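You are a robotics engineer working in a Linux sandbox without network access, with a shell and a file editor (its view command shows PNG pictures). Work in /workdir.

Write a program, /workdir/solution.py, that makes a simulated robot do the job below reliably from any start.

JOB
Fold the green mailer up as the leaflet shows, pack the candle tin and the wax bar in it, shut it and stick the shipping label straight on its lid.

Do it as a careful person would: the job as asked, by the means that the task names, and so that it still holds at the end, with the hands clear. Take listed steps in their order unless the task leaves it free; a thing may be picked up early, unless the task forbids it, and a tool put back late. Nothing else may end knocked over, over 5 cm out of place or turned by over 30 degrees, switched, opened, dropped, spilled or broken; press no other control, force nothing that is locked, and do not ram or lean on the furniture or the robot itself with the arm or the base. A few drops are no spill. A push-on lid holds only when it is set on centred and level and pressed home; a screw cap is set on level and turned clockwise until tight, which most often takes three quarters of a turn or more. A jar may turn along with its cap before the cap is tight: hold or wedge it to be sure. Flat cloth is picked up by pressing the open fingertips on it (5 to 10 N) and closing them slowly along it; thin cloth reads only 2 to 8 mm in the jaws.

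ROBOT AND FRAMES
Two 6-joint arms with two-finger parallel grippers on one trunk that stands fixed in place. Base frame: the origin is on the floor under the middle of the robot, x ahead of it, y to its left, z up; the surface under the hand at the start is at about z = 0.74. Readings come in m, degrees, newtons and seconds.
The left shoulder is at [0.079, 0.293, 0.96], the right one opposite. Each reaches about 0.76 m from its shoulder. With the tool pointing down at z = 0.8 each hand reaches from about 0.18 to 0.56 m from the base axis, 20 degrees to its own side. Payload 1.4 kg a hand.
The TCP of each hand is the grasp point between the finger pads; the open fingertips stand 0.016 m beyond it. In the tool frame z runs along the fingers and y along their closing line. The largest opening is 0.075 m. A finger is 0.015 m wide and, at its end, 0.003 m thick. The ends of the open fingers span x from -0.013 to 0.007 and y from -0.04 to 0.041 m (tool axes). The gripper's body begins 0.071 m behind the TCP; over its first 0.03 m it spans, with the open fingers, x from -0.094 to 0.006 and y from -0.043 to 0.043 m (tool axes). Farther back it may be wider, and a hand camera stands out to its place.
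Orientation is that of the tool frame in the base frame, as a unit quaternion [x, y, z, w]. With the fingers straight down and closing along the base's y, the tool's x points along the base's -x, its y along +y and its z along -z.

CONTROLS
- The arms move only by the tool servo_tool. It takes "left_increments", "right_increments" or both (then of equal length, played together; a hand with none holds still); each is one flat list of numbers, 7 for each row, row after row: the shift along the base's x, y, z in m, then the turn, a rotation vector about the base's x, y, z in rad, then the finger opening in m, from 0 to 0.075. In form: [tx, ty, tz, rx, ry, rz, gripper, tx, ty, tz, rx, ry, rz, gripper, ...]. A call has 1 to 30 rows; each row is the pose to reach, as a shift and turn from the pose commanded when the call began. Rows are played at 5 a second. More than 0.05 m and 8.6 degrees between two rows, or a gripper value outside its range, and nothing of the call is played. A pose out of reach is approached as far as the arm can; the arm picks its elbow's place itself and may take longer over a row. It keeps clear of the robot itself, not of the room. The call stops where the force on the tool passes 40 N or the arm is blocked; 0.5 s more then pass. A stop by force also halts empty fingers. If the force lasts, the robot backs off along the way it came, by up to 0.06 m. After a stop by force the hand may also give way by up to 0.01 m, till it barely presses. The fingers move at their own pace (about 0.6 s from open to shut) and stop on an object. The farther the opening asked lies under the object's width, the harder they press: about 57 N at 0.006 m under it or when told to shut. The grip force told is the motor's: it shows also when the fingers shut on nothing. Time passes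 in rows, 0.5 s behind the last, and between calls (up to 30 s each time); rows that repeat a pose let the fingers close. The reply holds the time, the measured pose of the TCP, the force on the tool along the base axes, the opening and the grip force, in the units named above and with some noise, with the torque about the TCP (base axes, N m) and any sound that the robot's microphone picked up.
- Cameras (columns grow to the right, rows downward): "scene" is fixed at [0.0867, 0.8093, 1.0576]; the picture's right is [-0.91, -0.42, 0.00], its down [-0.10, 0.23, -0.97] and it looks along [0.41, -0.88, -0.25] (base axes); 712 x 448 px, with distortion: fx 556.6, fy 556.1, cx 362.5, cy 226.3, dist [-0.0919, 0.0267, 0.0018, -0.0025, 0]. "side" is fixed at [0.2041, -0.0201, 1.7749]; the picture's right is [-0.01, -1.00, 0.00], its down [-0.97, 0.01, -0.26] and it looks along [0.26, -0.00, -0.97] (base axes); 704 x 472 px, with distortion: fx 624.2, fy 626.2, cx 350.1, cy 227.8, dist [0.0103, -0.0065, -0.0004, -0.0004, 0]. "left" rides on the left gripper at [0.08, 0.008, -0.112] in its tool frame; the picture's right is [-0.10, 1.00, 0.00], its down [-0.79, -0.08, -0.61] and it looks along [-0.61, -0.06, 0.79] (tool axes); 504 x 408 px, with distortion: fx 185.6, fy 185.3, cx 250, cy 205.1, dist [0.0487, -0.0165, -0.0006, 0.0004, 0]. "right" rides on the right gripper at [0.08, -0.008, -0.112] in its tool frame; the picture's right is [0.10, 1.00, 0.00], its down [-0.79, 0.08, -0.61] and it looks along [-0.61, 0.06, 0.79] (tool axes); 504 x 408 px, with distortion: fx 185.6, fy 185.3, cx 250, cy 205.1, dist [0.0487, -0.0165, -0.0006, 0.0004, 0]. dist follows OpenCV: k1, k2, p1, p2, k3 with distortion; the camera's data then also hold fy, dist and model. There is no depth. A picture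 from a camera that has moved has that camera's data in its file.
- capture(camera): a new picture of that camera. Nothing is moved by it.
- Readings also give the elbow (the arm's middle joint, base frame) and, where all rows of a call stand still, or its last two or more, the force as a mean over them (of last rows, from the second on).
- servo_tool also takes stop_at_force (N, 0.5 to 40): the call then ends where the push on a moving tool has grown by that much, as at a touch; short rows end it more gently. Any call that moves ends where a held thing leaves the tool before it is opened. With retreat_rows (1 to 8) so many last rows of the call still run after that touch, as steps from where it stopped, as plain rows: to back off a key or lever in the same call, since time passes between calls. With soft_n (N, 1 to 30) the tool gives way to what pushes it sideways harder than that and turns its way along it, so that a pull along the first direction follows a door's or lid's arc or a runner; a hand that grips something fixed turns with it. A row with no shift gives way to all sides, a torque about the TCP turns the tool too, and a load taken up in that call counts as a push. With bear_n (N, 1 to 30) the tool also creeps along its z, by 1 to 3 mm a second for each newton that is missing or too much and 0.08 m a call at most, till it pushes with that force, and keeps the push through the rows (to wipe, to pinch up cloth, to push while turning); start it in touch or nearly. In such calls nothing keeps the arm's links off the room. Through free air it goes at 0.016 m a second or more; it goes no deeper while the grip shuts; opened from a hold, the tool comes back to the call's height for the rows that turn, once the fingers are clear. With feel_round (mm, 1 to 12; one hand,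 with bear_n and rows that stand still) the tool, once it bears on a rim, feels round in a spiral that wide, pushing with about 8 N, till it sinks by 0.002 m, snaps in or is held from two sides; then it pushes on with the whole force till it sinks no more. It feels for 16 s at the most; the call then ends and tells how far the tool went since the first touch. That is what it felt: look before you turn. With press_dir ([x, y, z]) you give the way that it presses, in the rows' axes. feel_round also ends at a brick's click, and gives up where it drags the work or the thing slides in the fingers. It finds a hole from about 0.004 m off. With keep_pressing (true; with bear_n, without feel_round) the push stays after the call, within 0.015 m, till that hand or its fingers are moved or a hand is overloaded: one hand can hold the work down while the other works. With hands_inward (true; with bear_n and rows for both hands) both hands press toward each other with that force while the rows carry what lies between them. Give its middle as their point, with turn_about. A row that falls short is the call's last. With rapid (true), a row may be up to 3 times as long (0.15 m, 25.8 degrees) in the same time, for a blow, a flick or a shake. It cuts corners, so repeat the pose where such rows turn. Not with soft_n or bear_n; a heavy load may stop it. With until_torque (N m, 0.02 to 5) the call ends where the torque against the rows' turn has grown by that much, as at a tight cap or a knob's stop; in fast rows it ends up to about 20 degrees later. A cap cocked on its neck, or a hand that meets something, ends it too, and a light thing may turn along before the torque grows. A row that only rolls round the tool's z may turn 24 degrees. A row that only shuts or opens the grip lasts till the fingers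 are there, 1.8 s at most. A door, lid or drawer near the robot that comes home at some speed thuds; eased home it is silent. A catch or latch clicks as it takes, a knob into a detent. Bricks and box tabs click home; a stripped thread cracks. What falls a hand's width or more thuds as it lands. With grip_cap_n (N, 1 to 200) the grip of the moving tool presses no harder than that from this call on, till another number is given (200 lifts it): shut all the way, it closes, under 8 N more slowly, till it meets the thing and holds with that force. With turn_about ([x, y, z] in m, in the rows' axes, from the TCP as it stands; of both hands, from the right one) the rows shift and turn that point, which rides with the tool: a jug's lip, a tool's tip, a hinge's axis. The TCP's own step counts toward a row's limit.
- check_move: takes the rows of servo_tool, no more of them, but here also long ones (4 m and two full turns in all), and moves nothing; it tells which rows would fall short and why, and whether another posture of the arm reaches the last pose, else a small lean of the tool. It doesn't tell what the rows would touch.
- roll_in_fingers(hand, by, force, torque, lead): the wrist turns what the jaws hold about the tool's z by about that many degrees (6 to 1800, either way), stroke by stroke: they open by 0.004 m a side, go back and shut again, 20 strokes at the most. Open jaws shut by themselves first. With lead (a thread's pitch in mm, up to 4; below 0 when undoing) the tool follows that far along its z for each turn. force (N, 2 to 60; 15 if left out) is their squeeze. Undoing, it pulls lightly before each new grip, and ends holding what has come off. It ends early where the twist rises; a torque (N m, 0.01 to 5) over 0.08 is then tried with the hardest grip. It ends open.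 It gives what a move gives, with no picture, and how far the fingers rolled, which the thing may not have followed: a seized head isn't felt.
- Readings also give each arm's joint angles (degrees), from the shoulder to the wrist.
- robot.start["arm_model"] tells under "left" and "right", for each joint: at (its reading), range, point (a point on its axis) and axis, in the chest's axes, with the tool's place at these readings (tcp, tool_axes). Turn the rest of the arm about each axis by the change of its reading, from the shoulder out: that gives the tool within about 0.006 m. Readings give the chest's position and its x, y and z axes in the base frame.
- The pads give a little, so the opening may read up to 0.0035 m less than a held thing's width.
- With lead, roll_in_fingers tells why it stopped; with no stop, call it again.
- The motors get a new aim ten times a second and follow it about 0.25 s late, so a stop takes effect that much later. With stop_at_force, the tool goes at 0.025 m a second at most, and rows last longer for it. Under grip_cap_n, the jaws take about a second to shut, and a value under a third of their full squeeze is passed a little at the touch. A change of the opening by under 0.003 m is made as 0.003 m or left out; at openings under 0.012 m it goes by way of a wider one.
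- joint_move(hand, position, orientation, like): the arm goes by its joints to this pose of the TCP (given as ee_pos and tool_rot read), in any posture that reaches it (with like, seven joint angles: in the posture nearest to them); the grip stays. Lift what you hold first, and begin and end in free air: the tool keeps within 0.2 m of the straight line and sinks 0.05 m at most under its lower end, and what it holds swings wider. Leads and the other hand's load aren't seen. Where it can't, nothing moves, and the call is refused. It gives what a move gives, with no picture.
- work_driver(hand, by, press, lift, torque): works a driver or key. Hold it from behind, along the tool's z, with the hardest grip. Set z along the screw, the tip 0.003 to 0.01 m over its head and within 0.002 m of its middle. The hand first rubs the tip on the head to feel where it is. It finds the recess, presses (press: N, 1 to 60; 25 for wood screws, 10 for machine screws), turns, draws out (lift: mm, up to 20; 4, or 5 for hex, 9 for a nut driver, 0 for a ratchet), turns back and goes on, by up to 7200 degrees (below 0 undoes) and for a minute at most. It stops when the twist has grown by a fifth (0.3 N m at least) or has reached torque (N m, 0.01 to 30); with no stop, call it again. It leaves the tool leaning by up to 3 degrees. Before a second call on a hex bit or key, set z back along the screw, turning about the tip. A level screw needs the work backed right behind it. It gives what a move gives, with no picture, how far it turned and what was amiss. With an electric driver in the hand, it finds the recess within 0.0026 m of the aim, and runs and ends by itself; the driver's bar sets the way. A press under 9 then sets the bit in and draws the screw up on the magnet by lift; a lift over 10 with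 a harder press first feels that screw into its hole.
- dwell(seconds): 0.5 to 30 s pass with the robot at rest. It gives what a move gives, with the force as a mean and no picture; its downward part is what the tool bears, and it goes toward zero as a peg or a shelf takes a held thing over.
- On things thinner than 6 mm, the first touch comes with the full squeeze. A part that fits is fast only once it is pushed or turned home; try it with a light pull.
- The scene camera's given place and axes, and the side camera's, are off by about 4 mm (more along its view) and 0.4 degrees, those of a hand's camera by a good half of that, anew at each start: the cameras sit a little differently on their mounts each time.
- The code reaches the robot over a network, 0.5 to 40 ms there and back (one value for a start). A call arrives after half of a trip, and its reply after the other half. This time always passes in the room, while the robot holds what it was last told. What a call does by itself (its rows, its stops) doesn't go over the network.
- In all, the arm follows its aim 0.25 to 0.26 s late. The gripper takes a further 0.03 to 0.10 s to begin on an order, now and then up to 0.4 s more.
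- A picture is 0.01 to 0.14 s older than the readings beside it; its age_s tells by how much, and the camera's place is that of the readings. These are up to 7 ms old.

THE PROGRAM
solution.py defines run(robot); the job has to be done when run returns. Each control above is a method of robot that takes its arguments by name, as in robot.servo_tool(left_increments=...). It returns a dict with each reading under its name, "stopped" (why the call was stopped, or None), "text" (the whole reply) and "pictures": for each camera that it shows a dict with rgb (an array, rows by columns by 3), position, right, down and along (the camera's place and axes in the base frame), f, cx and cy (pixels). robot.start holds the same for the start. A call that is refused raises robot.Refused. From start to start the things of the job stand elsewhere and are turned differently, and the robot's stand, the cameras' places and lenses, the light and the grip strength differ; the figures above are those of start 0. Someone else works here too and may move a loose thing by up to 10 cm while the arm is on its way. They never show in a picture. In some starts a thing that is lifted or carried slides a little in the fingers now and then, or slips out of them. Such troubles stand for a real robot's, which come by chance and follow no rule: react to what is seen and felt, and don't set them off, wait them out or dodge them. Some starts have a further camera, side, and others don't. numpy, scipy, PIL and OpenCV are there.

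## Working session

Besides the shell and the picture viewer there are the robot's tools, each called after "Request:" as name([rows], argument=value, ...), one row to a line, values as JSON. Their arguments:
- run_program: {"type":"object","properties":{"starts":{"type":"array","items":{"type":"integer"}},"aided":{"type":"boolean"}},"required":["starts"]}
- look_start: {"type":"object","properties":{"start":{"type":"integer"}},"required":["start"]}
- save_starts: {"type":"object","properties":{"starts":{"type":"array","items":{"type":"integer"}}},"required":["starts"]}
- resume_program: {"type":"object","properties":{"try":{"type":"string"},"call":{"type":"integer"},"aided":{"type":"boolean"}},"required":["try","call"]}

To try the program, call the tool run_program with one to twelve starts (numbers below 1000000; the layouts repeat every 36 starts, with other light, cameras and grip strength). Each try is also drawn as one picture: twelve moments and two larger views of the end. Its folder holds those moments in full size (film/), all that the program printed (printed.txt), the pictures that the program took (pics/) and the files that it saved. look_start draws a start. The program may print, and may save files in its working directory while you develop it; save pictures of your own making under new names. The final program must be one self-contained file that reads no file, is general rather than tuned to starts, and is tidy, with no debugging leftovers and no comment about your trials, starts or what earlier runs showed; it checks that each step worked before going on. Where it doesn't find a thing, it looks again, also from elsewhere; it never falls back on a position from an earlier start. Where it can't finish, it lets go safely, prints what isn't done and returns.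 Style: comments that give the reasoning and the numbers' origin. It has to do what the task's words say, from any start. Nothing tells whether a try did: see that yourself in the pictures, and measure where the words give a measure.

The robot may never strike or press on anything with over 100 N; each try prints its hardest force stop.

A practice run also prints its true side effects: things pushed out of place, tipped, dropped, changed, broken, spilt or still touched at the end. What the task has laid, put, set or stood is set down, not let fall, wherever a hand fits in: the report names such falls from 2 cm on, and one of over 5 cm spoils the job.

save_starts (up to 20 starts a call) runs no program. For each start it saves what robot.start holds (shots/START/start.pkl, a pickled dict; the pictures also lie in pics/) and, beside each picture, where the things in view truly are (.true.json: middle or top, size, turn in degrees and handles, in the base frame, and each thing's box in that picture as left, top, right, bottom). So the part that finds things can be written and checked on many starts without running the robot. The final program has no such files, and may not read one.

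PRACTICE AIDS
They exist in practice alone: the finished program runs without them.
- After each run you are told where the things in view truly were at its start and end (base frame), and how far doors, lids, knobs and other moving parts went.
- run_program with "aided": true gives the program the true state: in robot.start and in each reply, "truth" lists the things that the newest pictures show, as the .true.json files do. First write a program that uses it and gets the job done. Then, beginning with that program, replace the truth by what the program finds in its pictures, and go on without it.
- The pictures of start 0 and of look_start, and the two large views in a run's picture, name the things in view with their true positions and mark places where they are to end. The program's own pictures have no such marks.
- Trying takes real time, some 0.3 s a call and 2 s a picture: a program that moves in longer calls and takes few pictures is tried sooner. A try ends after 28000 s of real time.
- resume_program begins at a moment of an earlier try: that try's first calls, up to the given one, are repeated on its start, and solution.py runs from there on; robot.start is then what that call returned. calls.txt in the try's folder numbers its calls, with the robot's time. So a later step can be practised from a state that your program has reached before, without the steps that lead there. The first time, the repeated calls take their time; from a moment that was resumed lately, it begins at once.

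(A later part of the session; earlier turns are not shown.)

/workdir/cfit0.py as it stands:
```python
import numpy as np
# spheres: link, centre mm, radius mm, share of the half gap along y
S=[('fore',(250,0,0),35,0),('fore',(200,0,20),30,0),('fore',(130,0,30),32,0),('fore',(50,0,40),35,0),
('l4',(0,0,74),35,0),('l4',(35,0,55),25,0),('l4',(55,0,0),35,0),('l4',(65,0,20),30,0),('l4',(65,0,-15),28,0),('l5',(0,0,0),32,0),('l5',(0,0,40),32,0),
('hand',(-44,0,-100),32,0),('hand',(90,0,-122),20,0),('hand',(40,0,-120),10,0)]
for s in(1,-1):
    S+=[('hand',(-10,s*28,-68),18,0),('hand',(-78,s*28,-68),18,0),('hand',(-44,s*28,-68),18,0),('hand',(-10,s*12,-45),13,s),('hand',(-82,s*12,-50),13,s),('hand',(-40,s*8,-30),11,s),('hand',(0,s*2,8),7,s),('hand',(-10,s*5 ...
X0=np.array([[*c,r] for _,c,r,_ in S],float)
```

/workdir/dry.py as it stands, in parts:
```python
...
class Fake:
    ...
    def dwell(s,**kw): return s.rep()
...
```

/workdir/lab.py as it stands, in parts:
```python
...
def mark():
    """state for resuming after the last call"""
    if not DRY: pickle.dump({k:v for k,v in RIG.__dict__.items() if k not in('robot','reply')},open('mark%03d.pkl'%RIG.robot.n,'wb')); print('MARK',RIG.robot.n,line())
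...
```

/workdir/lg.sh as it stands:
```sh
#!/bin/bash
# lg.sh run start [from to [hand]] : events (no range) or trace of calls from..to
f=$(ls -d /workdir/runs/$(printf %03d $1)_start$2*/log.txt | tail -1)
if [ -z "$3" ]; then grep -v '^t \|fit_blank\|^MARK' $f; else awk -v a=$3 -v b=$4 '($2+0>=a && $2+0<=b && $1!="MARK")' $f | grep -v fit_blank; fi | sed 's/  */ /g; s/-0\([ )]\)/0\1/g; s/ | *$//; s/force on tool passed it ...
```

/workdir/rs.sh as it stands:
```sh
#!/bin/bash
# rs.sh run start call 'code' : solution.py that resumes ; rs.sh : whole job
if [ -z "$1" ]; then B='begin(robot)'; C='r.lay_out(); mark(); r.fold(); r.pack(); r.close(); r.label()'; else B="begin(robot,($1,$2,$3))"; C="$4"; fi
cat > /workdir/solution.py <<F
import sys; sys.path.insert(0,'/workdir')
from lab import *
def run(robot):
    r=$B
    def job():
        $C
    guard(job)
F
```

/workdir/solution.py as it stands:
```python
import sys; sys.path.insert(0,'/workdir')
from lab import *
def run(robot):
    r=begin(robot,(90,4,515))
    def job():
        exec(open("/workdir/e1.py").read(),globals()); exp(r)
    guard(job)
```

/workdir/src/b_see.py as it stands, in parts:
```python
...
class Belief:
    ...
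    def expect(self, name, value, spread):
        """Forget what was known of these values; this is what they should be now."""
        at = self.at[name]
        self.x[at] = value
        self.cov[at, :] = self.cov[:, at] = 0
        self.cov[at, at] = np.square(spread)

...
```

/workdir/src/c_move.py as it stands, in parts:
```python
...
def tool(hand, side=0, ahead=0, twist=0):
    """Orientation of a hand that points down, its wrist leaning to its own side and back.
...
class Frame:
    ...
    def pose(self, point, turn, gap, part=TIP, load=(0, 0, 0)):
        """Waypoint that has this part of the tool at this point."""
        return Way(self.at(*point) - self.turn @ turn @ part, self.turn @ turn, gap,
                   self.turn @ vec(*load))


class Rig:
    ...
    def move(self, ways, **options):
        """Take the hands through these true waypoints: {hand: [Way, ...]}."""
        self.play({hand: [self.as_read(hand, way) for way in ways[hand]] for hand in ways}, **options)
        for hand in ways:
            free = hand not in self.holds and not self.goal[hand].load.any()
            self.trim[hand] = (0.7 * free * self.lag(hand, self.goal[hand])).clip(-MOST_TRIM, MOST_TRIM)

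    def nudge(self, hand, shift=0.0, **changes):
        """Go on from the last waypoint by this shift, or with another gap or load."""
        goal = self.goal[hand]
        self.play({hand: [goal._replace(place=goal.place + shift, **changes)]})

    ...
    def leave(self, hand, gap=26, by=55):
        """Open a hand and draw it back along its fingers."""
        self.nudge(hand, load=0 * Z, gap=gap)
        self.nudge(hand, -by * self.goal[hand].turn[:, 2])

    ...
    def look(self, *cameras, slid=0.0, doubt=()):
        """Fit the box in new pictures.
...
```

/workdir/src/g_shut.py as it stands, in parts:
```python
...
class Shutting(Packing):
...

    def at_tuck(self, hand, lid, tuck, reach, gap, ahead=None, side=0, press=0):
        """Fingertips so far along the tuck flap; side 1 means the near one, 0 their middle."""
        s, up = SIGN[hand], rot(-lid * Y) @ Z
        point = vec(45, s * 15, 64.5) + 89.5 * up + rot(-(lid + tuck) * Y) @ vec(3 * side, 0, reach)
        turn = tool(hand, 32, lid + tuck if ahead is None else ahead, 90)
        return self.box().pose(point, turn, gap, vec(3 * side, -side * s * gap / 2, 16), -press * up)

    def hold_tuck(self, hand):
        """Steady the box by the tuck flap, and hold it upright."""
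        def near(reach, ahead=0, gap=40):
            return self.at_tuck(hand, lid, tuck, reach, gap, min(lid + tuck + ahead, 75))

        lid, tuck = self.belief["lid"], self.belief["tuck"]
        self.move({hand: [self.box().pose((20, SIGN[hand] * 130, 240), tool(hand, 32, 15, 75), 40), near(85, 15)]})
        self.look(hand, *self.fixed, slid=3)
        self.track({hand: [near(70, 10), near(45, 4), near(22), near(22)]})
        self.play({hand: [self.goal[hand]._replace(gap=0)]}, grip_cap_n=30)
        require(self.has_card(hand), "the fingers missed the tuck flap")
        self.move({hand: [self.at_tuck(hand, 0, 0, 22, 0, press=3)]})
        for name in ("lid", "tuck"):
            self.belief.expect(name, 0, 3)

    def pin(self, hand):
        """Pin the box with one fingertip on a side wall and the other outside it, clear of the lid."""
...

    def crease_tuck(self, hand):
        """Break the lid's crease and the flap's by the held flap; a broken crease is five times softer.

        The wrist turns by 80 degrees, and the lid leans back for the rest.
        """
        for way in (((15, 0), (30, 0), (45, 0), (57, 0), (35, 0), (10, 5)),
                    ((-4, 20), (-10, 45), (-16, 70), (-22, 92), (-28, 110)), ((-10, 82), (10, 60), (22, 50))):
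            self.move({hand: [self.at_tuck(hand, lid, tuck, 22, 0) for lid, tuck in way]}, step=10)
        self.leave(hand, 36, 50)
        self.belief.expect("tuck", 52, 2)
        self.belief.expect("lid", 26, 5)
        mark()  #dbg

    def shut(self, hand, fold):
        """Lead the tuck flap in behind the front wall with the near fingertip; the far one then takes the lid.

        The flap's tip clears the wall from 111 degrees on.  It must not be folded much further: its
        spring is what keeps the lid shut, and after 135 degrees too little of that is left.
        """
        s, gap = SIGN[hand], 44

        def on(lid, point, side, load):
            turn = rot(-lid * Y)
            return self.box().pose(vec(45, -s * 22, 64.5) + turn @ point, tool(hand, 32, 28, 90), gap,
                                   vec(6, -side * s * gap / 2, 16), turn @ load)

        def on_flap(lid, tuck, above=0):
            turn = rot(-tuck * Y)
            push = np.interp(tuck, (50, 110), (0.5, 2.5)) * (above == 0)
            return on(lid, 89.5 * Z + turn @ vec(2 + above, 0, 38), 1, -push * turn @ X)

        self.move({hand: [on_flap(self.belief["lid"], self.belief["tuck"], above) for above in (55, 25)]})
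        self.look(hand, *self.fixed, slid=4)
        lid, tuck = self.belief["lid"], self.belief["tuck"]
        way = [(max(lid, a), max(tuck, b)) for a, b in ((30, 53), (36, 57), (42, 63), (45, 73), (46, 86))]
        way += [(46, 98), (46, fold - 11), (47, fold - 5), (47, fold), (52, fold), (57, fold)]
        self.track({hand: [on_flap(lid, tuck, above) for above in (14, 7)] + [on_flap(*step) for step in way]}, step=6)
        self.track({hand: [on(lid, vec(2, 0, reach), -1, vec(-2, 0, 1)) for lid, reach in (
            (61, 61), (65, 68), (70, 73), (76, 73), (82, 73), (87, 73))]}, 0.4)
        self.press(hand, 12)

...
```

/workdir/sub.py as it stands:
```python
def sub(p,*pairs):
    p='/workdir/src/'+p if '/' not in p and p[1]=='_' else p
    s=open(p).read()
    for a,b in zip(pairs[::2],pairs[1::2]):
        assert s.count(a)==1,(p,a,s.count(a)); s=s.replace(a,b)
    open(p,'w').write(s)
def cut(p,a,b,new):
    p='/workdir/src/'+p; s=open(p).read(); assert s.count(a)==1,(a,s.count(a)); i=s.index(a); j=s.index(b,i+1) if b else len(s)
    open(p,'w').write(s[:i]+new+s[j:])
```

Request:
resume_program(try="090_start4", call=515, aided=true)

```text
start 4: the program ran to its end; ended at 646 s after 60 calls; force stops 0; side effects: sp mailer left roll is still touched; picture: runs/096_start4/film.png
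truly, at the start (base frame, m): green mailer middle [0.385, -0.056, 0.741], turned -77.0 degrees; candle tin middle [0.568, 0.266, 0.75], turned -43.0 degrees; green mailer inside top [0.389, -0.055, 0.743], turned -77.0 degrees; wax bar middle [0.467, 0.167, 0.749], turned -134.0 degrees; shipping label middle [0.548, -0.305, 0.815], turned -124.0 degrees; green mailer left inner wall middle [0.34, 0.132, 0.741], turned to -0.0 degrees (shut 90.0, open 0.0); green mailer left wall top middle [0.348, 0.099, 0.741], turned to -0.0 degrees (shut 90.0, open 0.0); green mailer right outer wall middle [0.414, -0.178, 0.741], turned to -0.0 degrees (shut 90.0, open 0.0); green mailer right front ear middle [0.336, -0.181, 0.741], turned to -0.0 degrees (shut 90.0, open 0.0); green mailer right wall top middle [0.422, -0.212, 0.741], turned to -0.0 degrees (shut 90.0, open 0.0); green mailer left outer wall middle [0.356, 0.065, 0.741], turned to -0.0 degrees (shut 90.0, open 0.0); green mailer right inner wall middle [0.43, -0.245, 0.741], turned to -0.0 degrees (shut 90.0, open 0.0); green mailer left front ear middle [0.285, 0.033, 0.741], turned to -0.0 degrees (shut 90.0, open 0.0); green mailer right back ear middle [0.485, -0.146, 0.741], turned to 0.0 degrees (shut 90.0, open 0.0); green mailer left back ear middle [0.434, 0.069, 0.741], turned to 0.0 degrees (shut 90.0, open 0.0); green mailer front wall middle [0.309, -0.075, 0.741], turned to -0.0 degrees (shut 90.0, open 0.0)
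truly, at the end (base frame, m): green mailer middle [0.446, 0.022, 0.741], turned -90.0 degrees; candle tin middle [0.461, -0.005, 0.753], turned -38.0 degrees; green mailer inside top [0.45, 0.022, 0.743], turned -90.0 degrees; wax bar middle [0.452, 0.056, 0.752], turned 180.0 degrees; shipping label middle [0.548, -0.305, 0.815], turned -124.0 degrees; green mailer front wall middle [0.399, 0.022, 0.773], turned to 89.3 degrees (shut 90.0, open 0.0); green mailer left wall top middle [0.446, 0.112, 0.804], turned to 94.1 degrees (shut 90.0, open 0.0); green mailer left outer wall middle [0.446, 0.115, 0.773], turned to 90.4 degrees (shut 90.0, open 0.0); green mailer left inner wall middle [0.446, 0.108, 0.773], turned to 85.2 degrees (shut 90.0, open 0.0); green mailer left back ear middle [0.472, 0.112, 0.772], turned to 89.9 degrees (shut 90.0, open 0.0); green mailer left lid wing middle [0.473, 0.104, 0.85], turned to 91.2 degrees (shut 90.0, open 0.0); green mailer back wall middle [0.492, 0.022, 0.773], turned to 89.4 degrees (shut 90.0, open 0.0); green mailer right inner wall middle [0.445, -0.064, 0.775], turned to 99.2 degrees (shut 90.0, open 0.0); green mailer lid middle [0.496, 0.022, 0.849], turned to -3.2 degrees (shut 90.0, open 0.0); green mailer right wall top middle [0.445, -0.068, 0.805], turned to 80.1 degrees (shut 90.0, open 0.0); green mailer right outer wall middle [0.445, -0.071, 0.773], turned to 89.6 degrees (shut 90.0, open 0.0)
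truly, parts that move: green mailer left inner wall turns from 90 (shut) to 0 (open) degrees: -0 at the start, -0 to 111.3 on the way, 85.2 at the end; green mailer left wall top turns from 90 (shut) to 0 (open) degrees: -0 at the start, -0 to 101.6 on the way, 94.1 at the end; green mailer right outer wall turns from 90 (shut) to 0 (open) degrees: -0 at the start, -7.6 to 90.4 on the way, 89.6 at the end; green mailer right front ear turns from 90 (shut) to 0 (open) degrees: -0 at the start, -0 to 147.4 on the way, 89.4 at the end; green mailer right wall top turns from 90 (shut) to 0 (open) degrees: -0 at the start, -0 to 98.8 on the way, 80.1 at the end; green mailer left outer wall turns from 90 (shut) to 0 (open) degrees: -0 at the start, -0 to 90.4 on the way, 90.4 at the end; green mailer right inner wall turns from 90 (shut) to 0 (open) degrees: -0 at the start, -0 to 105.7 on the way, 99.2 at the end; green mailer left front ear turns from 90 (shut) to 0 (open) degrees: -0 at the start, -0 to 153.4 on the way, 90 at the end
```

```bash
cd /workdir; ./lg.sh 96 4 533 600 | sed 's/l([^R]*R/R/' | cut -c1-110
```

```text
533 pin:57 L(-25 89 62)~(3 -2 7)F(2 2 21)g14 r(45 -10 177)~(0 -2 -1)F(0 -1 7)g2 | Ltop=94 Lin=85
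534 crease_tuck:67 R(24 -11 175)~(0 -2 -1)F(-5 -2 0)g2 | tuck=4 lid=12
535 crease_tuck:67 R(67 -12 150)~(-1 0 -4)F(-3 -1 4)g2 | tuck=108 lid=-22 B=86
536 crease_tuck:67 R(-8 -12 158)~(-1 -1 -3)F(1 0 3)g2 | tuck=54 lid=18
537 crease_tuck:68 R(-8 -12 157)~(0 0 -2)F(0 0 3)g36 | lid=9
538 crease_tuck:68 R(-51 -36 160)~(0 -1 5)F(2 1 -2)g36 | lid=3
539 shut:91 R(-10 24 192)~(1 5 0)F(0 0 2)g42 | B=91
 SEEK 542 (10 0 0 0 1 -6)
 see 542 shut:92 315 lid=8/3 Lwing=95/91 Ltop=80/94 Lin=99/85 err(0 3 0 0 0 0) 
543 shut:96 R(26 34 201)~(0 0 -2)F(-2 -3 0)g42 | tuck=48 lid=-3
544 shut:96 R(22 30 192)~(1 1 0)F(2 1 1)g42
545 shut:96 R(-19 29 159)~(0 1 2)F(4 3 1)g42 | tuck=62 lid=9
546 shut:96 R(-27 30 150)~(-1 1 1)F(4 2 2)g42 | tuck=69 lid=15
547 shut:96 R(-33 30 139)~(-2 0 -1)F(1 1 2)g42 | tuck=84 lid=19
548 shut:96 R(-33 30 130)~(-3 0 -5)F(-1 -1 7)g42 | tuck=99 lid=20
549 shut:96 R(-31 30 117)~(-3 0 -4)F(-4 -2 6)g42 | tuck=123 lid=23
550 shut:96 R(-25 31 111)~(-3 -1 -5)F(-4 -2 4)g42 | tuck=132 lid=15
551 shut:96 R(-20 31 108)~(-4 -2 -5)F(-5 -2 4)g42 | tuck=138 lid=12
552 shut:96 R(-17 30 104)~(-4 -2 -6)F(-5 -2 2)g42 | tuck=142 lid=10
553 shut:96 R(-13 30 104)~(-5 -2 -7)F(-3 -3 4)g42 | tuck=145 lid=6
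554 shut:96 R(-16 29 96)~(-5 -1 -7)F(-1 -1 4)g42 | tuck=147
555 shut:96 R(-18 28 87)~(-5 1 -5)F(0 0 2)g42 | lid=-3 tuck=81 B=89
556 shut:97 R(-31 28 82)~(-3 1 1)F(3 2 2)g45 | F=89
557 shut:97 R(-46 27 76)~(4 2 8)F(4 2 -2)g45 | Rin=99
558 shut:97 R(-55 25 73)~(9 5 12)F(3 3 -1)g45
559 shut:97 R(-53 27 73)~(9 5 10)F(1 2 2)g45
560 shut:97 R(-51 28 69)~(8 5 8)F(0 -1 2)g45
561 shut:97 R(-51 28 61)~(9 5 9)F(0 0 2)g45
562 shut:99 R(-50 30 61)~(8 4 8)F(0 0 2)g45
563 shut:99 R(-50 30 60)~(7 4 8)F(1 0 2)g45
564 shut:99 R(-50 29 58)~(8 4 7)F(0 0 3)g45
565 shut:99 R(-50 30 57)~(8 4 8)F(1 0 2)g45
566 shut:99 R(-50 29 55)~(8 5 8)F(0 0 2)g45
567 shut:99 R(-50 29 54)~(8 4 8)F(0 0 2)g45 | Rout=90
568 shut:99 R(-50 29 52)~(8 4 8)F(1 0 2)g45
569 shut:99 R(-50 29 51)~(7 5 8)F(0 0 2)g45
570 shut:99 R(-50 29 49)~(8 4 8)F(0 0 4)g45
571 shut:99 R(-50 29 48)~(8 4 8)F(0 0 3)g45
572 shut:99 R(-50 29 47)~(8 4 7)F(0 -1 3)g45
573 shut:99 R(-50 30 45)~(8 4 8)F(0 0 1)g45
574 shut:99 R(-50 29 43)~(7 4 8)F(-1 0 3)g45
575 shut:99 R(-50 29 41)~(7 4 8)F(0 -1 2)g45
```

```bash
cd /workdir; cat > e1.py <<'E'
def exp(r):
    r.pin(L)
    def go(*w):
        for a,b in w: r.move({R:[r.at_tuck(R,a,b,22,0)]},step=10)
    def probe():
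        r.nudge(R,gap=30); r.robot.dwell(seconds=1); print('  rest',[(k,round(r.robot.now[k]['now'],1)) for k in('lid','tuck')]); r.nudge(R,gap=0)
    go((-4,20),(-10,45),(-16,70),(-22,92),(-28,110),(-10,75),(0,52)); probe()
    go((20,30),(35,20),(48,12),(60,8),(45,25),(28,50)); probe()
    go((10,25),(0,0),(0,-20),(10,25)); probe()
    go((-25,30),(0,30)); probe()
E
./rs.sh 90 4 515 'exec(open("/workdir/e1.py").read(),globals()); exp(r)'
```

```text
(no output)
```

Request:
resume_program(try="090_start4", call=515, aided=true)

```text
start 4: the program ran to its end; ended at 640 s after 53 calls; force stops 0; side effects: sp mailer flap is still touched; sp mailer left roll is still touched; picture: runs/097_start4/film.png
truly, at the start (base frame, m): green mailer middle [0.385, -0.056, 0.741], turned -77.0 degrees; candle tin middle [0.568, 0.266, 0.75], turned -43.0 degrees; green mailer inside top [0.389, -0.055, 0.743], turned -77.0 degrees; wax bar middle [0.467, 0.167, 0.749], turned -134.0 degrees; shipping label middle [0.548, -0.305, 0.815], turned -124.0 degrees; green mailer left inner wall middle [0.34, 0.132, 0.741], turned to -0.0 degrees (shut 90.0, open 0.0); green mailer left wall top middle [0.348, 0.099, 0.741], turned to -0.0 degrees (shut 90.0, open 0.0); green mailer right outer wall middle [0.414, -0.178, 0.741], turned to -0.0 degrees (shut 90.0, open 0.0); green mailer right front ear middle [0.336, -0.181, 0.741], turned to -0.0 degrees (shut 90.0, open 0.0); green mailer right wall top middle [0.422, -0.212, 0.741], turned to -0.0 degrees (shut 90.0, open 0.0); green mailer left outer wall middle [0.356, 0.065, 0.741], turned to -0.0 degrees (shut 90.0, open 0.0); green mailer right inner wall middle [0.43, -0.245, 0.741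], turned to -0.0 degrees (shut 90.0, open 0.0); green mailer left front ear middle [0.285, 0.033, 0.741], turned to -0.0 degrees (shut 90.0, open 0.0); green mailer right back ear middle [0.485, -0.146, 0.741], turned to 0.0 degrees (shut 90.0, open 0.0); green mailer left back ear middle [0.434, 0.069, 0.741], turned to 0.0 degrees (shut 90.0, open 0.0); green mailer front wall middle [0.309, -0.075, 0.741], turned to -0.0 degrees (shut 90.0, open 0.0)
truly, at the end (base frame, m): green mailer middle [0.444, 0.021, 0.742], turned -90.0 degrees; candle tin middle [0.46, -0.007, 0.753], turned -38.0 degrees; wax bar middle [0.451, 0.055, 0.752], turned 180.0 degrees; shipping label middle [0.548, -0.305, 0.815], turned -124.0 degrees; green mailer tuck flap middle [0.478, 0.021, 0.918], turned to 30.3 degrees (shut 90.0, open 0.0); green mailer left wall top middle [0.444, 0.11, 0.804], turned to 94.1 degrees (shut 90.0, open 0.0); green mailer left front ear middle [0.418, 0.111, 0.771], turned to 89.8 degrees (shut 90.0, open 0.0); green mailer left outer wall middle [0.444, 0.114, 0.773], turned to 90.3 degrees (shut 90.0, open 0.0); green mailer left inner wall middle [0.444, 0.107, 0.773], turned to 85.2 degrees (shut 90.0, open 0.0); green mailer left back ear middle [0.471, 0.111, 0.772], turned to 89.8 degrees (shut 90.0, open 0.0); green mailer left lid wing middle [0.469, 0.102, 0.849], turned to 91.2 degrees (shut 90.0, open 0.0); green mailer lid middle [0.492, 0.021, 0.849], turned to 0.3 degrees (shut 90.0, open 0.0); green mailer right lid wing middle [0.469, -0.061, 0.849], turned to 89.8 degrees (shut 90.0, open 0.0); green mailer front wall middle [0.398, 0.021, 0.773], turned to 90.5 degrees (shut 90.0, open 0.0); green mailer back wall middle [0.491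, 0.021, 0.773], turned to 89.5 degrees (shut 90.0, open 0.0); green mailer right wall top middle [0.444, -0.069, 0.805], turned to 80.1 degrees (shut 90.0, open 0.0)
truly, parts that move: green mailer left inner wall turns from 90 (shut) to 0 (open) degrees: -0 at the start, -0 to 99.5 on the way, 85.2 at the end; green mailer left wall top turns from 90 (shut) to 0 (open) degrees: -0 at the start, -0 to 94.1 on the way, 94.1 at the end; green mailer right outer wall turns from 90 (shut) to 0 (open) degrees: -0 at the start, -0 to -0 on the way, -0 at the end; green mailer right front ear turns from 90 (shut) to 0 (open) degrees: -0 at the start, -0 to -0 on the way, -0 at the end; green mailer right wall top turns from 90 (shut) to 0 (open) degrees: -0 at the start, -0 to 80.1 on the way, 80.1 at the end; green mailer left outer wall turns from 90 (shut) to 0 (open) degrees: -0 at the start, -0 to 90.4 on the way, 90.3 at the end; green mailer right inner wall turns from 90 (shut) to 0 (open) degrees: -0 at the start, -0 to 99.2 on the way, 99.2 at the end; green mailer left front ear turns from 90 (shut) to 0 (open) degrees: -0 at the start, -0 to 90 on the way, 89.8 at the end
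```

```bash
cd /workdir; sed -n '/^t 534/,$p' runs/097_start4/log.txt | sed 's/l([^R]*R/R/; s/job:6//' | cut -c1-110
```

```text
t 534  R(45 -11 171)~(3 -1 -0)F(0 1 5)g2 | tuck=39 lid=-3 B=88
t 535  R(50 -11 165)~(2 -1 -1)F(-2 -2 5)g2 | tuck=66 lid=-9
t 536  R(58 -11 158)~(-0 -1 -3)F(-2 -2 4)g2 | tuck=89 lid=-14 B=86
t 537  R(66 -12 151)~(0 0 -4)F(-2 -1 4)g2 | tuck=106 lid=-19
t 538  R(42 -11 165)~(-1 -1 -3)F(-1 -1 0)g2 | tuck=75 lid=-7 B=88
t 539  R(31 -11 171)~(-3 -1 -3)F(-0 -0 -0)g2 | tuck=55 lid=-1 B=90
t 540  R(29 -12 167)~(-0 -0 1)F(0 0 -3)g30 | tuck=53 lid=-3
  rest [('lid', -3.2), ('tuck', 52.7)]
t 542  R(30 -12 169)~(-1 -0 -2)F(3 4 0)g2 | tuck=55 lid=-2
t 543  R(2 -10 167)~(-4 -2 -4)F(7 6 1)g2 | tuck=38 lid=13 B=91
t 544  R(-19 -11 157)~(-3 -2 -7)F(3 3 2)g2 | tuck=28 lid=26
t 545  R(-35 -11 145)~(-3 -2 -9)F(4 3 3)g2 | tuck=23 lid=38
t 546  R(-48 -11 130)~(-3 -2 -12)F(0 -0 5)g2 | tuck=21 lid=49 Rin=99
t 547  R(-36 -13 143)~(-1 -0 -6)F(-0 1 -0)g2 | tuck=32 lid=39
t 548  R(-17 -13 152)~(1 0 -3)F(-2 0 4)g2 | tuck=52 lid=26
t 549  R(-16 -13 151)~(1 0 -2)F(-2 -1 3)g30 | lid=22
  rest [('lid', 22.4), ('tuck', 52.3)]
t 551  R(-16 -13 153)~(0 0 -4)F(1 1 1)g2 | tuck=54 lid=24
t 552  R(24 -10 175)~(-4 -1 -4)F(-3 -4 -0)g2 | tuck=32 lid=5 B=90
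t 553  R(61 -5 180)~(-13 -4 -5)F(-4 -2 -0)g2 | tuck=17 lid=-12
  EXTRA 554  {'right hand out of reach, approached as far as the arm can': "row 2 (row 2: the arm can't take t
t 554  R(74 -4 189)~(-17 -6 -20)F(-1 -3 9)g2 | lid=-17
  EXTRA 556  {'right hand out of reach, approached as far as the arm can': "row 1 (row 1: the arm can't take t
t 556  R(66 -8 184)~(-9 -2 -14)F(0 2 -4)g2 | tuck=10 lid=-11
t 558  R(19 -12 169)~(1 2 2)F(2 0 3)g2 | tuck=30 lid=4 (443 20 0 0 -1)
t 559  R(22 -10 171)~(-1 1 0)F(3 3 1)g30 | tuck=33 lid=2
  rest [('lid', 2.3), ('tuck', 33.4)]
t 561  R(22 -11 172)~(-2 0 -1)F(2 1 0)g2 | tuck=30 lid=6
t 562  R(86 -9 169)~(-3 -1 -2)F(-5 -2 -1)g2 | lid=-23 B=87
t 563  R(35 -10 173)~(1 -0 0)F(4 0 2)g2 | lid=-0 B=89
t 564  R(36 -10 173)~(1 -1 -0)F(-2 -2 -2)g30 | 
  rest [('lid', -0.5), ('tuck', 31.1)]
t 566  R(35 -11 172)~(1 0 1)F(-0 -2 0)g2 | 
  snap 568 
END 568 lab(104 -326 75 -34) lid=0 tuck=30 F=90 B=90 Lwing=91 Rwing=90
```

```bash
cd /workdir
python3 - <<'E'
from sub import *
cut('g_shut.py','    def crease_tuck(self, hand):','    def shut(','''    def crease_tuck(self, hand):
        """Break the flap's crease, then the lid's, by the held flap; a broken crease is much softer.

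        The wrist turns by 80 degrees, and the lid leans back for the rest.
        """
        for way in (((-4, 20), (-10, 45), (-16, 70), (-22, 92), (-28, 110)),
                    ((-10, 75), (5, 48), (25, 30, 2), (45, 20, 4), (62, 16, 4)), ((48, 30), (31, 50))):
            self.move({hand: [self.at_tuck(hand, lid, tuck, 22, 0, None, *push) for lid, tuck, *push in way]}, step=10)
        self.leave(hand, 36, 45)
        self.belief.expect("tuck", 52, 2)
        self.belief.expect("lid", 30, 5)
        mark()  #dbg

''')
cut('g_shut.py','    def at_tuck(','    def hold_tuck(','''    def at_tuck(self, hand, lid, tuck, reach, gap, ahead=None, push=0, press=0):
        """Fingertips so far along the tuck flap; they push the lid shut, or press it on its crease."""
        turn = rot(-lid * Y)
        point = vec(45, SIGN[hand] * 15, 64.5) + turn @ (89.5 * Z + rot(-tuck * Y) @ Z * reach)
        return self.box().pose(point, tool(hand, 32, lid + tuck if ahead is None else ahead, 90), gap,
                               load=turn @ vec(-push, 0, -press))

''')
sub('g_shut.py','((30, 53), (36, 57), (42, 63), (45, 73), (46, 86))]','((32, 54), (37, 60), (41, 67), (44, 76), (46, 87))]',
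'self.look(hand, *self.fixed, slid=4)\n        lid','self.look(hand, *self.fixed, slid=4, doubt=["lid"])\n        lid')
E
cat > e1.py <<'E'
def exp(r):
    r.pin(L); r.crease_tuck(R); r.shut(R,118); r.robot.dwell(seconds=10); r.leave(R,44); r.leave(L,12); r.robot.dwell(seconds=5); r.nudge(R,1*Z)
E
./rs.sh 90 4 515 'exec(open("/workdir/e1.py").read(),globals()); exp(r)'; python3 dry.py 4
```

```text
DRY crease_tuck:67 {'br': (-19, 17, ''), 'jr': (2, 17, [61.0, 44.0, 145.0, -86.0, -31.0, -79.0])}
DRY crease_tuck:68 {'jr': (-1, 1, [60.0, 35.0, 151.0, -89.0, -31.0, -83.0]), 'br': (-8, 0, '')}
calls 38
```

```bash
cd /workdir; ls; wc -l src/*.py; cat src/g_shut.py; cat e1.py; cat rs.sh
```

```text
__pycache__
armfit.py
armfit2.py
cfit.py
cfit0.py
crops.py
dev.py
dry.py
e1.py
exp_a.py
exp_b.py
exp_c.py
geo.py
ident.py
kin.py
kin0.py
lab.py
last.sh
lay.py
laymap.py
lg.sh
mont.py
pics
pnp0.py
replay.py
resid.py
rs.sh
runs
shots
show.sh
solution.py
spheres.pkl
src
start0
sub.py
summ.py
t_cal.py
t_col.py
t_crop.py
t_edge.py
t_find.py
t_fric.py
t_lab.py
t_lay.py
t_map.py
t_plan.py
t_range.py
t_reach.py
t_see.py
t_seek.py
t_stiff.py
t_top.py
t_wood.py
tips.py
v
  228 src/a_model.py
  373 src/b_see.py
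  230 src/c_move.py
  326 src/d_layout.py
  385 src/e_fold.py
   56 src/f_pack.py
  134 src/g_shut.py
   86 src/h_label.py
 1818 total


# ------------------------------------------------------------------------------ shutting

class Shutting(Packing):

    def at_wing(self, hand, wing, gap, reach=30, lid=0, up=56, off=0):
        """The near fingertip on the outer face of a wing; the far one is behind the lid."""
        s = SIGN[hand]
        point = vec(-reach * sin(wing) + off * cos(wing), s * (82.5 + reach * cos(wing) + off * sin(wing)), up)
        return self.box().pose(vec(45, 0, 64.5) + rot(-lid * Y) @ point, tool(hand, 55, 0.7 * lid, 90), gap,
                               vec(-6, -s * gap / 2, 16))

    def crease_wing(self, hand):
        """Push a wing round, then pinch it flat against the lid, so that it stays well folded."""
        self.move({hand: [self.at_wing(hand, 0, 20, 80, up=100), self.at_wing(hand, 0, 20, 75, off=25)]})
        self.settle({hand: self.at_wing(hand, 0, 20, off=25)}, 1)
        self.track({hand: [self.at_wing(hand, wing, gap, off=4) for wing, gap in (
            (0, 20), (30, 30), (60, 45), (90, 48), (120, 42), (145, 32), (165, 20), (174, 10))]})
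        self.play({hand: [self.goal[hand]._replace(gap=0)]}, grip_cap_n=20)
        self.track({hand: [self.at_wing(hand, wing, gap, off=4) for wing, gap in ((150, 32), (120, 44), (90, 50), (60, 50))]})
        self.move({hand: [self.at_wing(hand, 20, 50, 60, up=70)]})
        self.belief.expect(f"{hand} wing", 92, 3)

    def at_tuck(self, hand, lid, tuck, reach, gap, ahead=None, push=0, press=0):
        """Fingertips so far along the tuck flap; they push the lid shut, or press it on its crease."""
        turn = rot(-lid * Y)
        point = vec(45, SIGN[hand] * 15, 64.5) + turn @ (89.5 * Z + rot(-tuck * Y) @ Z * reach)
        return self.box().pose(point, tool(hand, 32, lid + tuck if ahead is None else ahead, 90), gap,
                               load=turn @ vec(-push, 0, -press))

    def hold_tuck(self, hand):
        """Steady the box by the tuck flap, and hold it upright."""
        def near(reach, ahead=0, gap=40):
            return self.at_tuck(hand, lid, tuck, reach, gap, min(lid + tuck + ahead, 75))

        lid, tuck = self.belief["lid"], self.belief["tuck"]
        self.move({hand: [self.box().pose((20, SIGN[hand] * 130, 240), tool(hand, 32, 15, 75), 40), near(85, 15)]})
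        self.look(hand, *self.fixed, slid=3)
        self.track({hand: [near(70, 10), near(45, 4), near(22), near(22)]})
        self.play({hand: [self.goal[hand]._replace(gap=0)]}, grip_cap_n=30)
        require(self.has_card(hand), "the fingers missed the tuck flap")
        self.move({hand: [self.at_tuck(hand, 0, 0, 22, 0, press=3)]})
        for name in ("lid", "tuck"):
            self.belief.expect(name, 0, 3)

    def pin(self, hand):
        """Pin the box with one fingertip on a side wall and the other outside it, clear of the lid."""
        def corner(back):
            way = self.box().pose((-22, SIGN[hand] * 88, 67), tool(hand, 50), 12, vec(0, -SIGN[hand] * 6, 16))
            return way._replace(place=way.place - back * way.turn[:, 2])

        self.move({hand: [corner(80), corner(25)]})
        self.look(hand, *self.fixed, slid=3, doubt=["left wing", "right wing"])
        require(min(self.belief["left wing"], self.belief["right wing"]) > 70, "a wing stayed out")
        self.track({hand: [corner(back) for back in (20, 12, 6, 2, 1)]})
        self.press(hand, 20, 1)
        require(self.point(hand)[2] > TABLE + 52, "the finger missed the side wall")

    def crease_tuck(self, hand):
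        """Break the flap's crease, then the lid's, by the held flap; a broken crease is much softer.

        The wrist turns by 80 degrees, and the lid leans back for the rest.
        """
        for way in (((-4, 20), (-10, 45), (-16, 70), (-22, 92), (-28, 110)),
                    ((-10, 75), (5, 48), (25, 30, 2), (45, 20, 4), (62, 16, 4)), ((48, 30), (31, 50))):
            self.move({hand: [self.at_tuck(hand, lid, tuck, 22, 0, None, *push) for lid, tuck, *push in way]}, step=10)
        self.leave(hand, 36, 45)
        self.belief.expect("tuck", 52, 2)
        self.belief.expect("lid", 30, 5)
        mark()  #dbg

    def shut(self, hand, fold):
        """Lead the tuck flap in behind the front wall with the near fingertip; the far one then takes the lid.

        The flap's tip clears the wall from 111 degrees on.  It must not be folded much further: its
        spring is what keeps the lid shut, and after 135 degrees too little of that is left.
        """
        s, gap = SIGN[hand], 44

        def on(lid, point, side, load):
            turn = rot(-lid * Y)
            return self.box().pose(vec(45, -s * 22, 64.5) + turn @ point, tool(hand, 32, 28, 90), gap,
                                   vec(6, -side * s * gap / 2, 16), turn @ load)

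        def on_flap(lid, tuck, above=0):
            turn = rot(-tuck * Y)
            push = np.interp(tuck, (50, 110), (0.5, 2.5)) * (above == 0)
            return on(lid, 89.5 * Z + turn @ vec(2 + above, 0, 38), 1, -push * turn @ X)

        self.move({hand: [on_flap(self.belief["lid"], self.belief["tuck"], above) for above in (55, 25)]})
        self.look(hand, *self.fixed, slid=4, doubt=["lid"])
        lid, tuck = self.belief["lid"], self.belief["tuck"]
        way = [(max(lid, a), max(tuck, b)) for a, b in ((32, 54), (37, 60), (41, 67), (44, 76), (46, 87))]
        way += [(46, 98), (46, fold - 11), (47, fold - 5), (47, fold), (52, fold), (57, fold)]
        self.track({hand: [on_flap(lid, tuck, above) for above in (14, 7)] + [on_flap(*step) for step in way]}, step=6)
        self.track({hand: [on(lid, vec(2, 0, reach), -1, vec(-2, 0, 1)) for lid, reach in (
            (61, 61), (65, 68), (70, 73), (76, 73), (82, 73), (87, 73))]}, 0.4)
        self.press(hand, 12)

    def crease_wings(self):
        """Each hand creases the wing on its side while the other holds the tuck flap; the right one last."""
        if self.belief["right wing"] < 70:
            self.move({R: [self.box().pose((0, -170, 200), tool(R, 30, 0, 60), 20)]})
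            self.hold_tuck(L)
            self.crease_wing(R)
            self.leave(L, by=36)
            self.move({L: [self.box().pose((40, 170, 220), tool(L, 40, 10, 90), 20)]})
        self.hold_tuck(R)
        if self.belief["left wing"] < 70:
            self.crease_wing(L)
        mark()  #dbg

    def close_once(self):
        self.crease_wings()
        self.pin(L)
        self.crease_tuck(R)
        self.shut(R, 118)
        self.robot.dwell(seconds=10)  # a crease that is held gives up some of its spring
        self.leave(R, 62)
        self.leave(L, 12)
        for name, angle in (("lid", 91), ("tuck", 90), ("left wing", 90), ("right wing", 90)):
            self.belief.expect(name, angle, 2)
        self.look(L, R, *self.fixed, slid=3, doubt=["lid", "tuck"])
        require(self.belief["lid"] > 84 and self.belief["tuck"] > 75, "the lid did not stay shut")
        mark()  #dbg

    def see_lid(self):
        self.retire(L, R)
        self.look(L, R, *self.fixed, slid=6, doubt=["lid", "tuck", "left wing", "right wing"])

    def close(self):
        self.move({L: [self.box().pose((-30, 33, 180), tool(L, 0, 30), 40)]})
        attempt(self.close_once, self.see_lid, 1)
def exp(r):
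    r.pin(L); r.crease_tuck(R); r.shut(R,118); r.robot.dwell(seconds=10); r.leave(R,44); r.leave(L,12); r.robot.dwell(seconds=5); r.nudge(R,1*Z)
#!/bin/bash
# rs.sh run start call 'code' : solution.py that resumes ; rs.sh : whole job
if [ -z "$1" ]; then B='begin(robot)'; C='r.lay_out(); mark(); r.fold(); r.pack(); r.close(); r.label()'; else B="begin(robot,($1,$2,$3))"; C="$4"; fi
cat > /workdir/solution.py <<F
import sys; sys.path.insert(0,'/workdir')
from lab import *
def run(robot):
    r=$B
    def job():
        $C
    guard(job)
F
```

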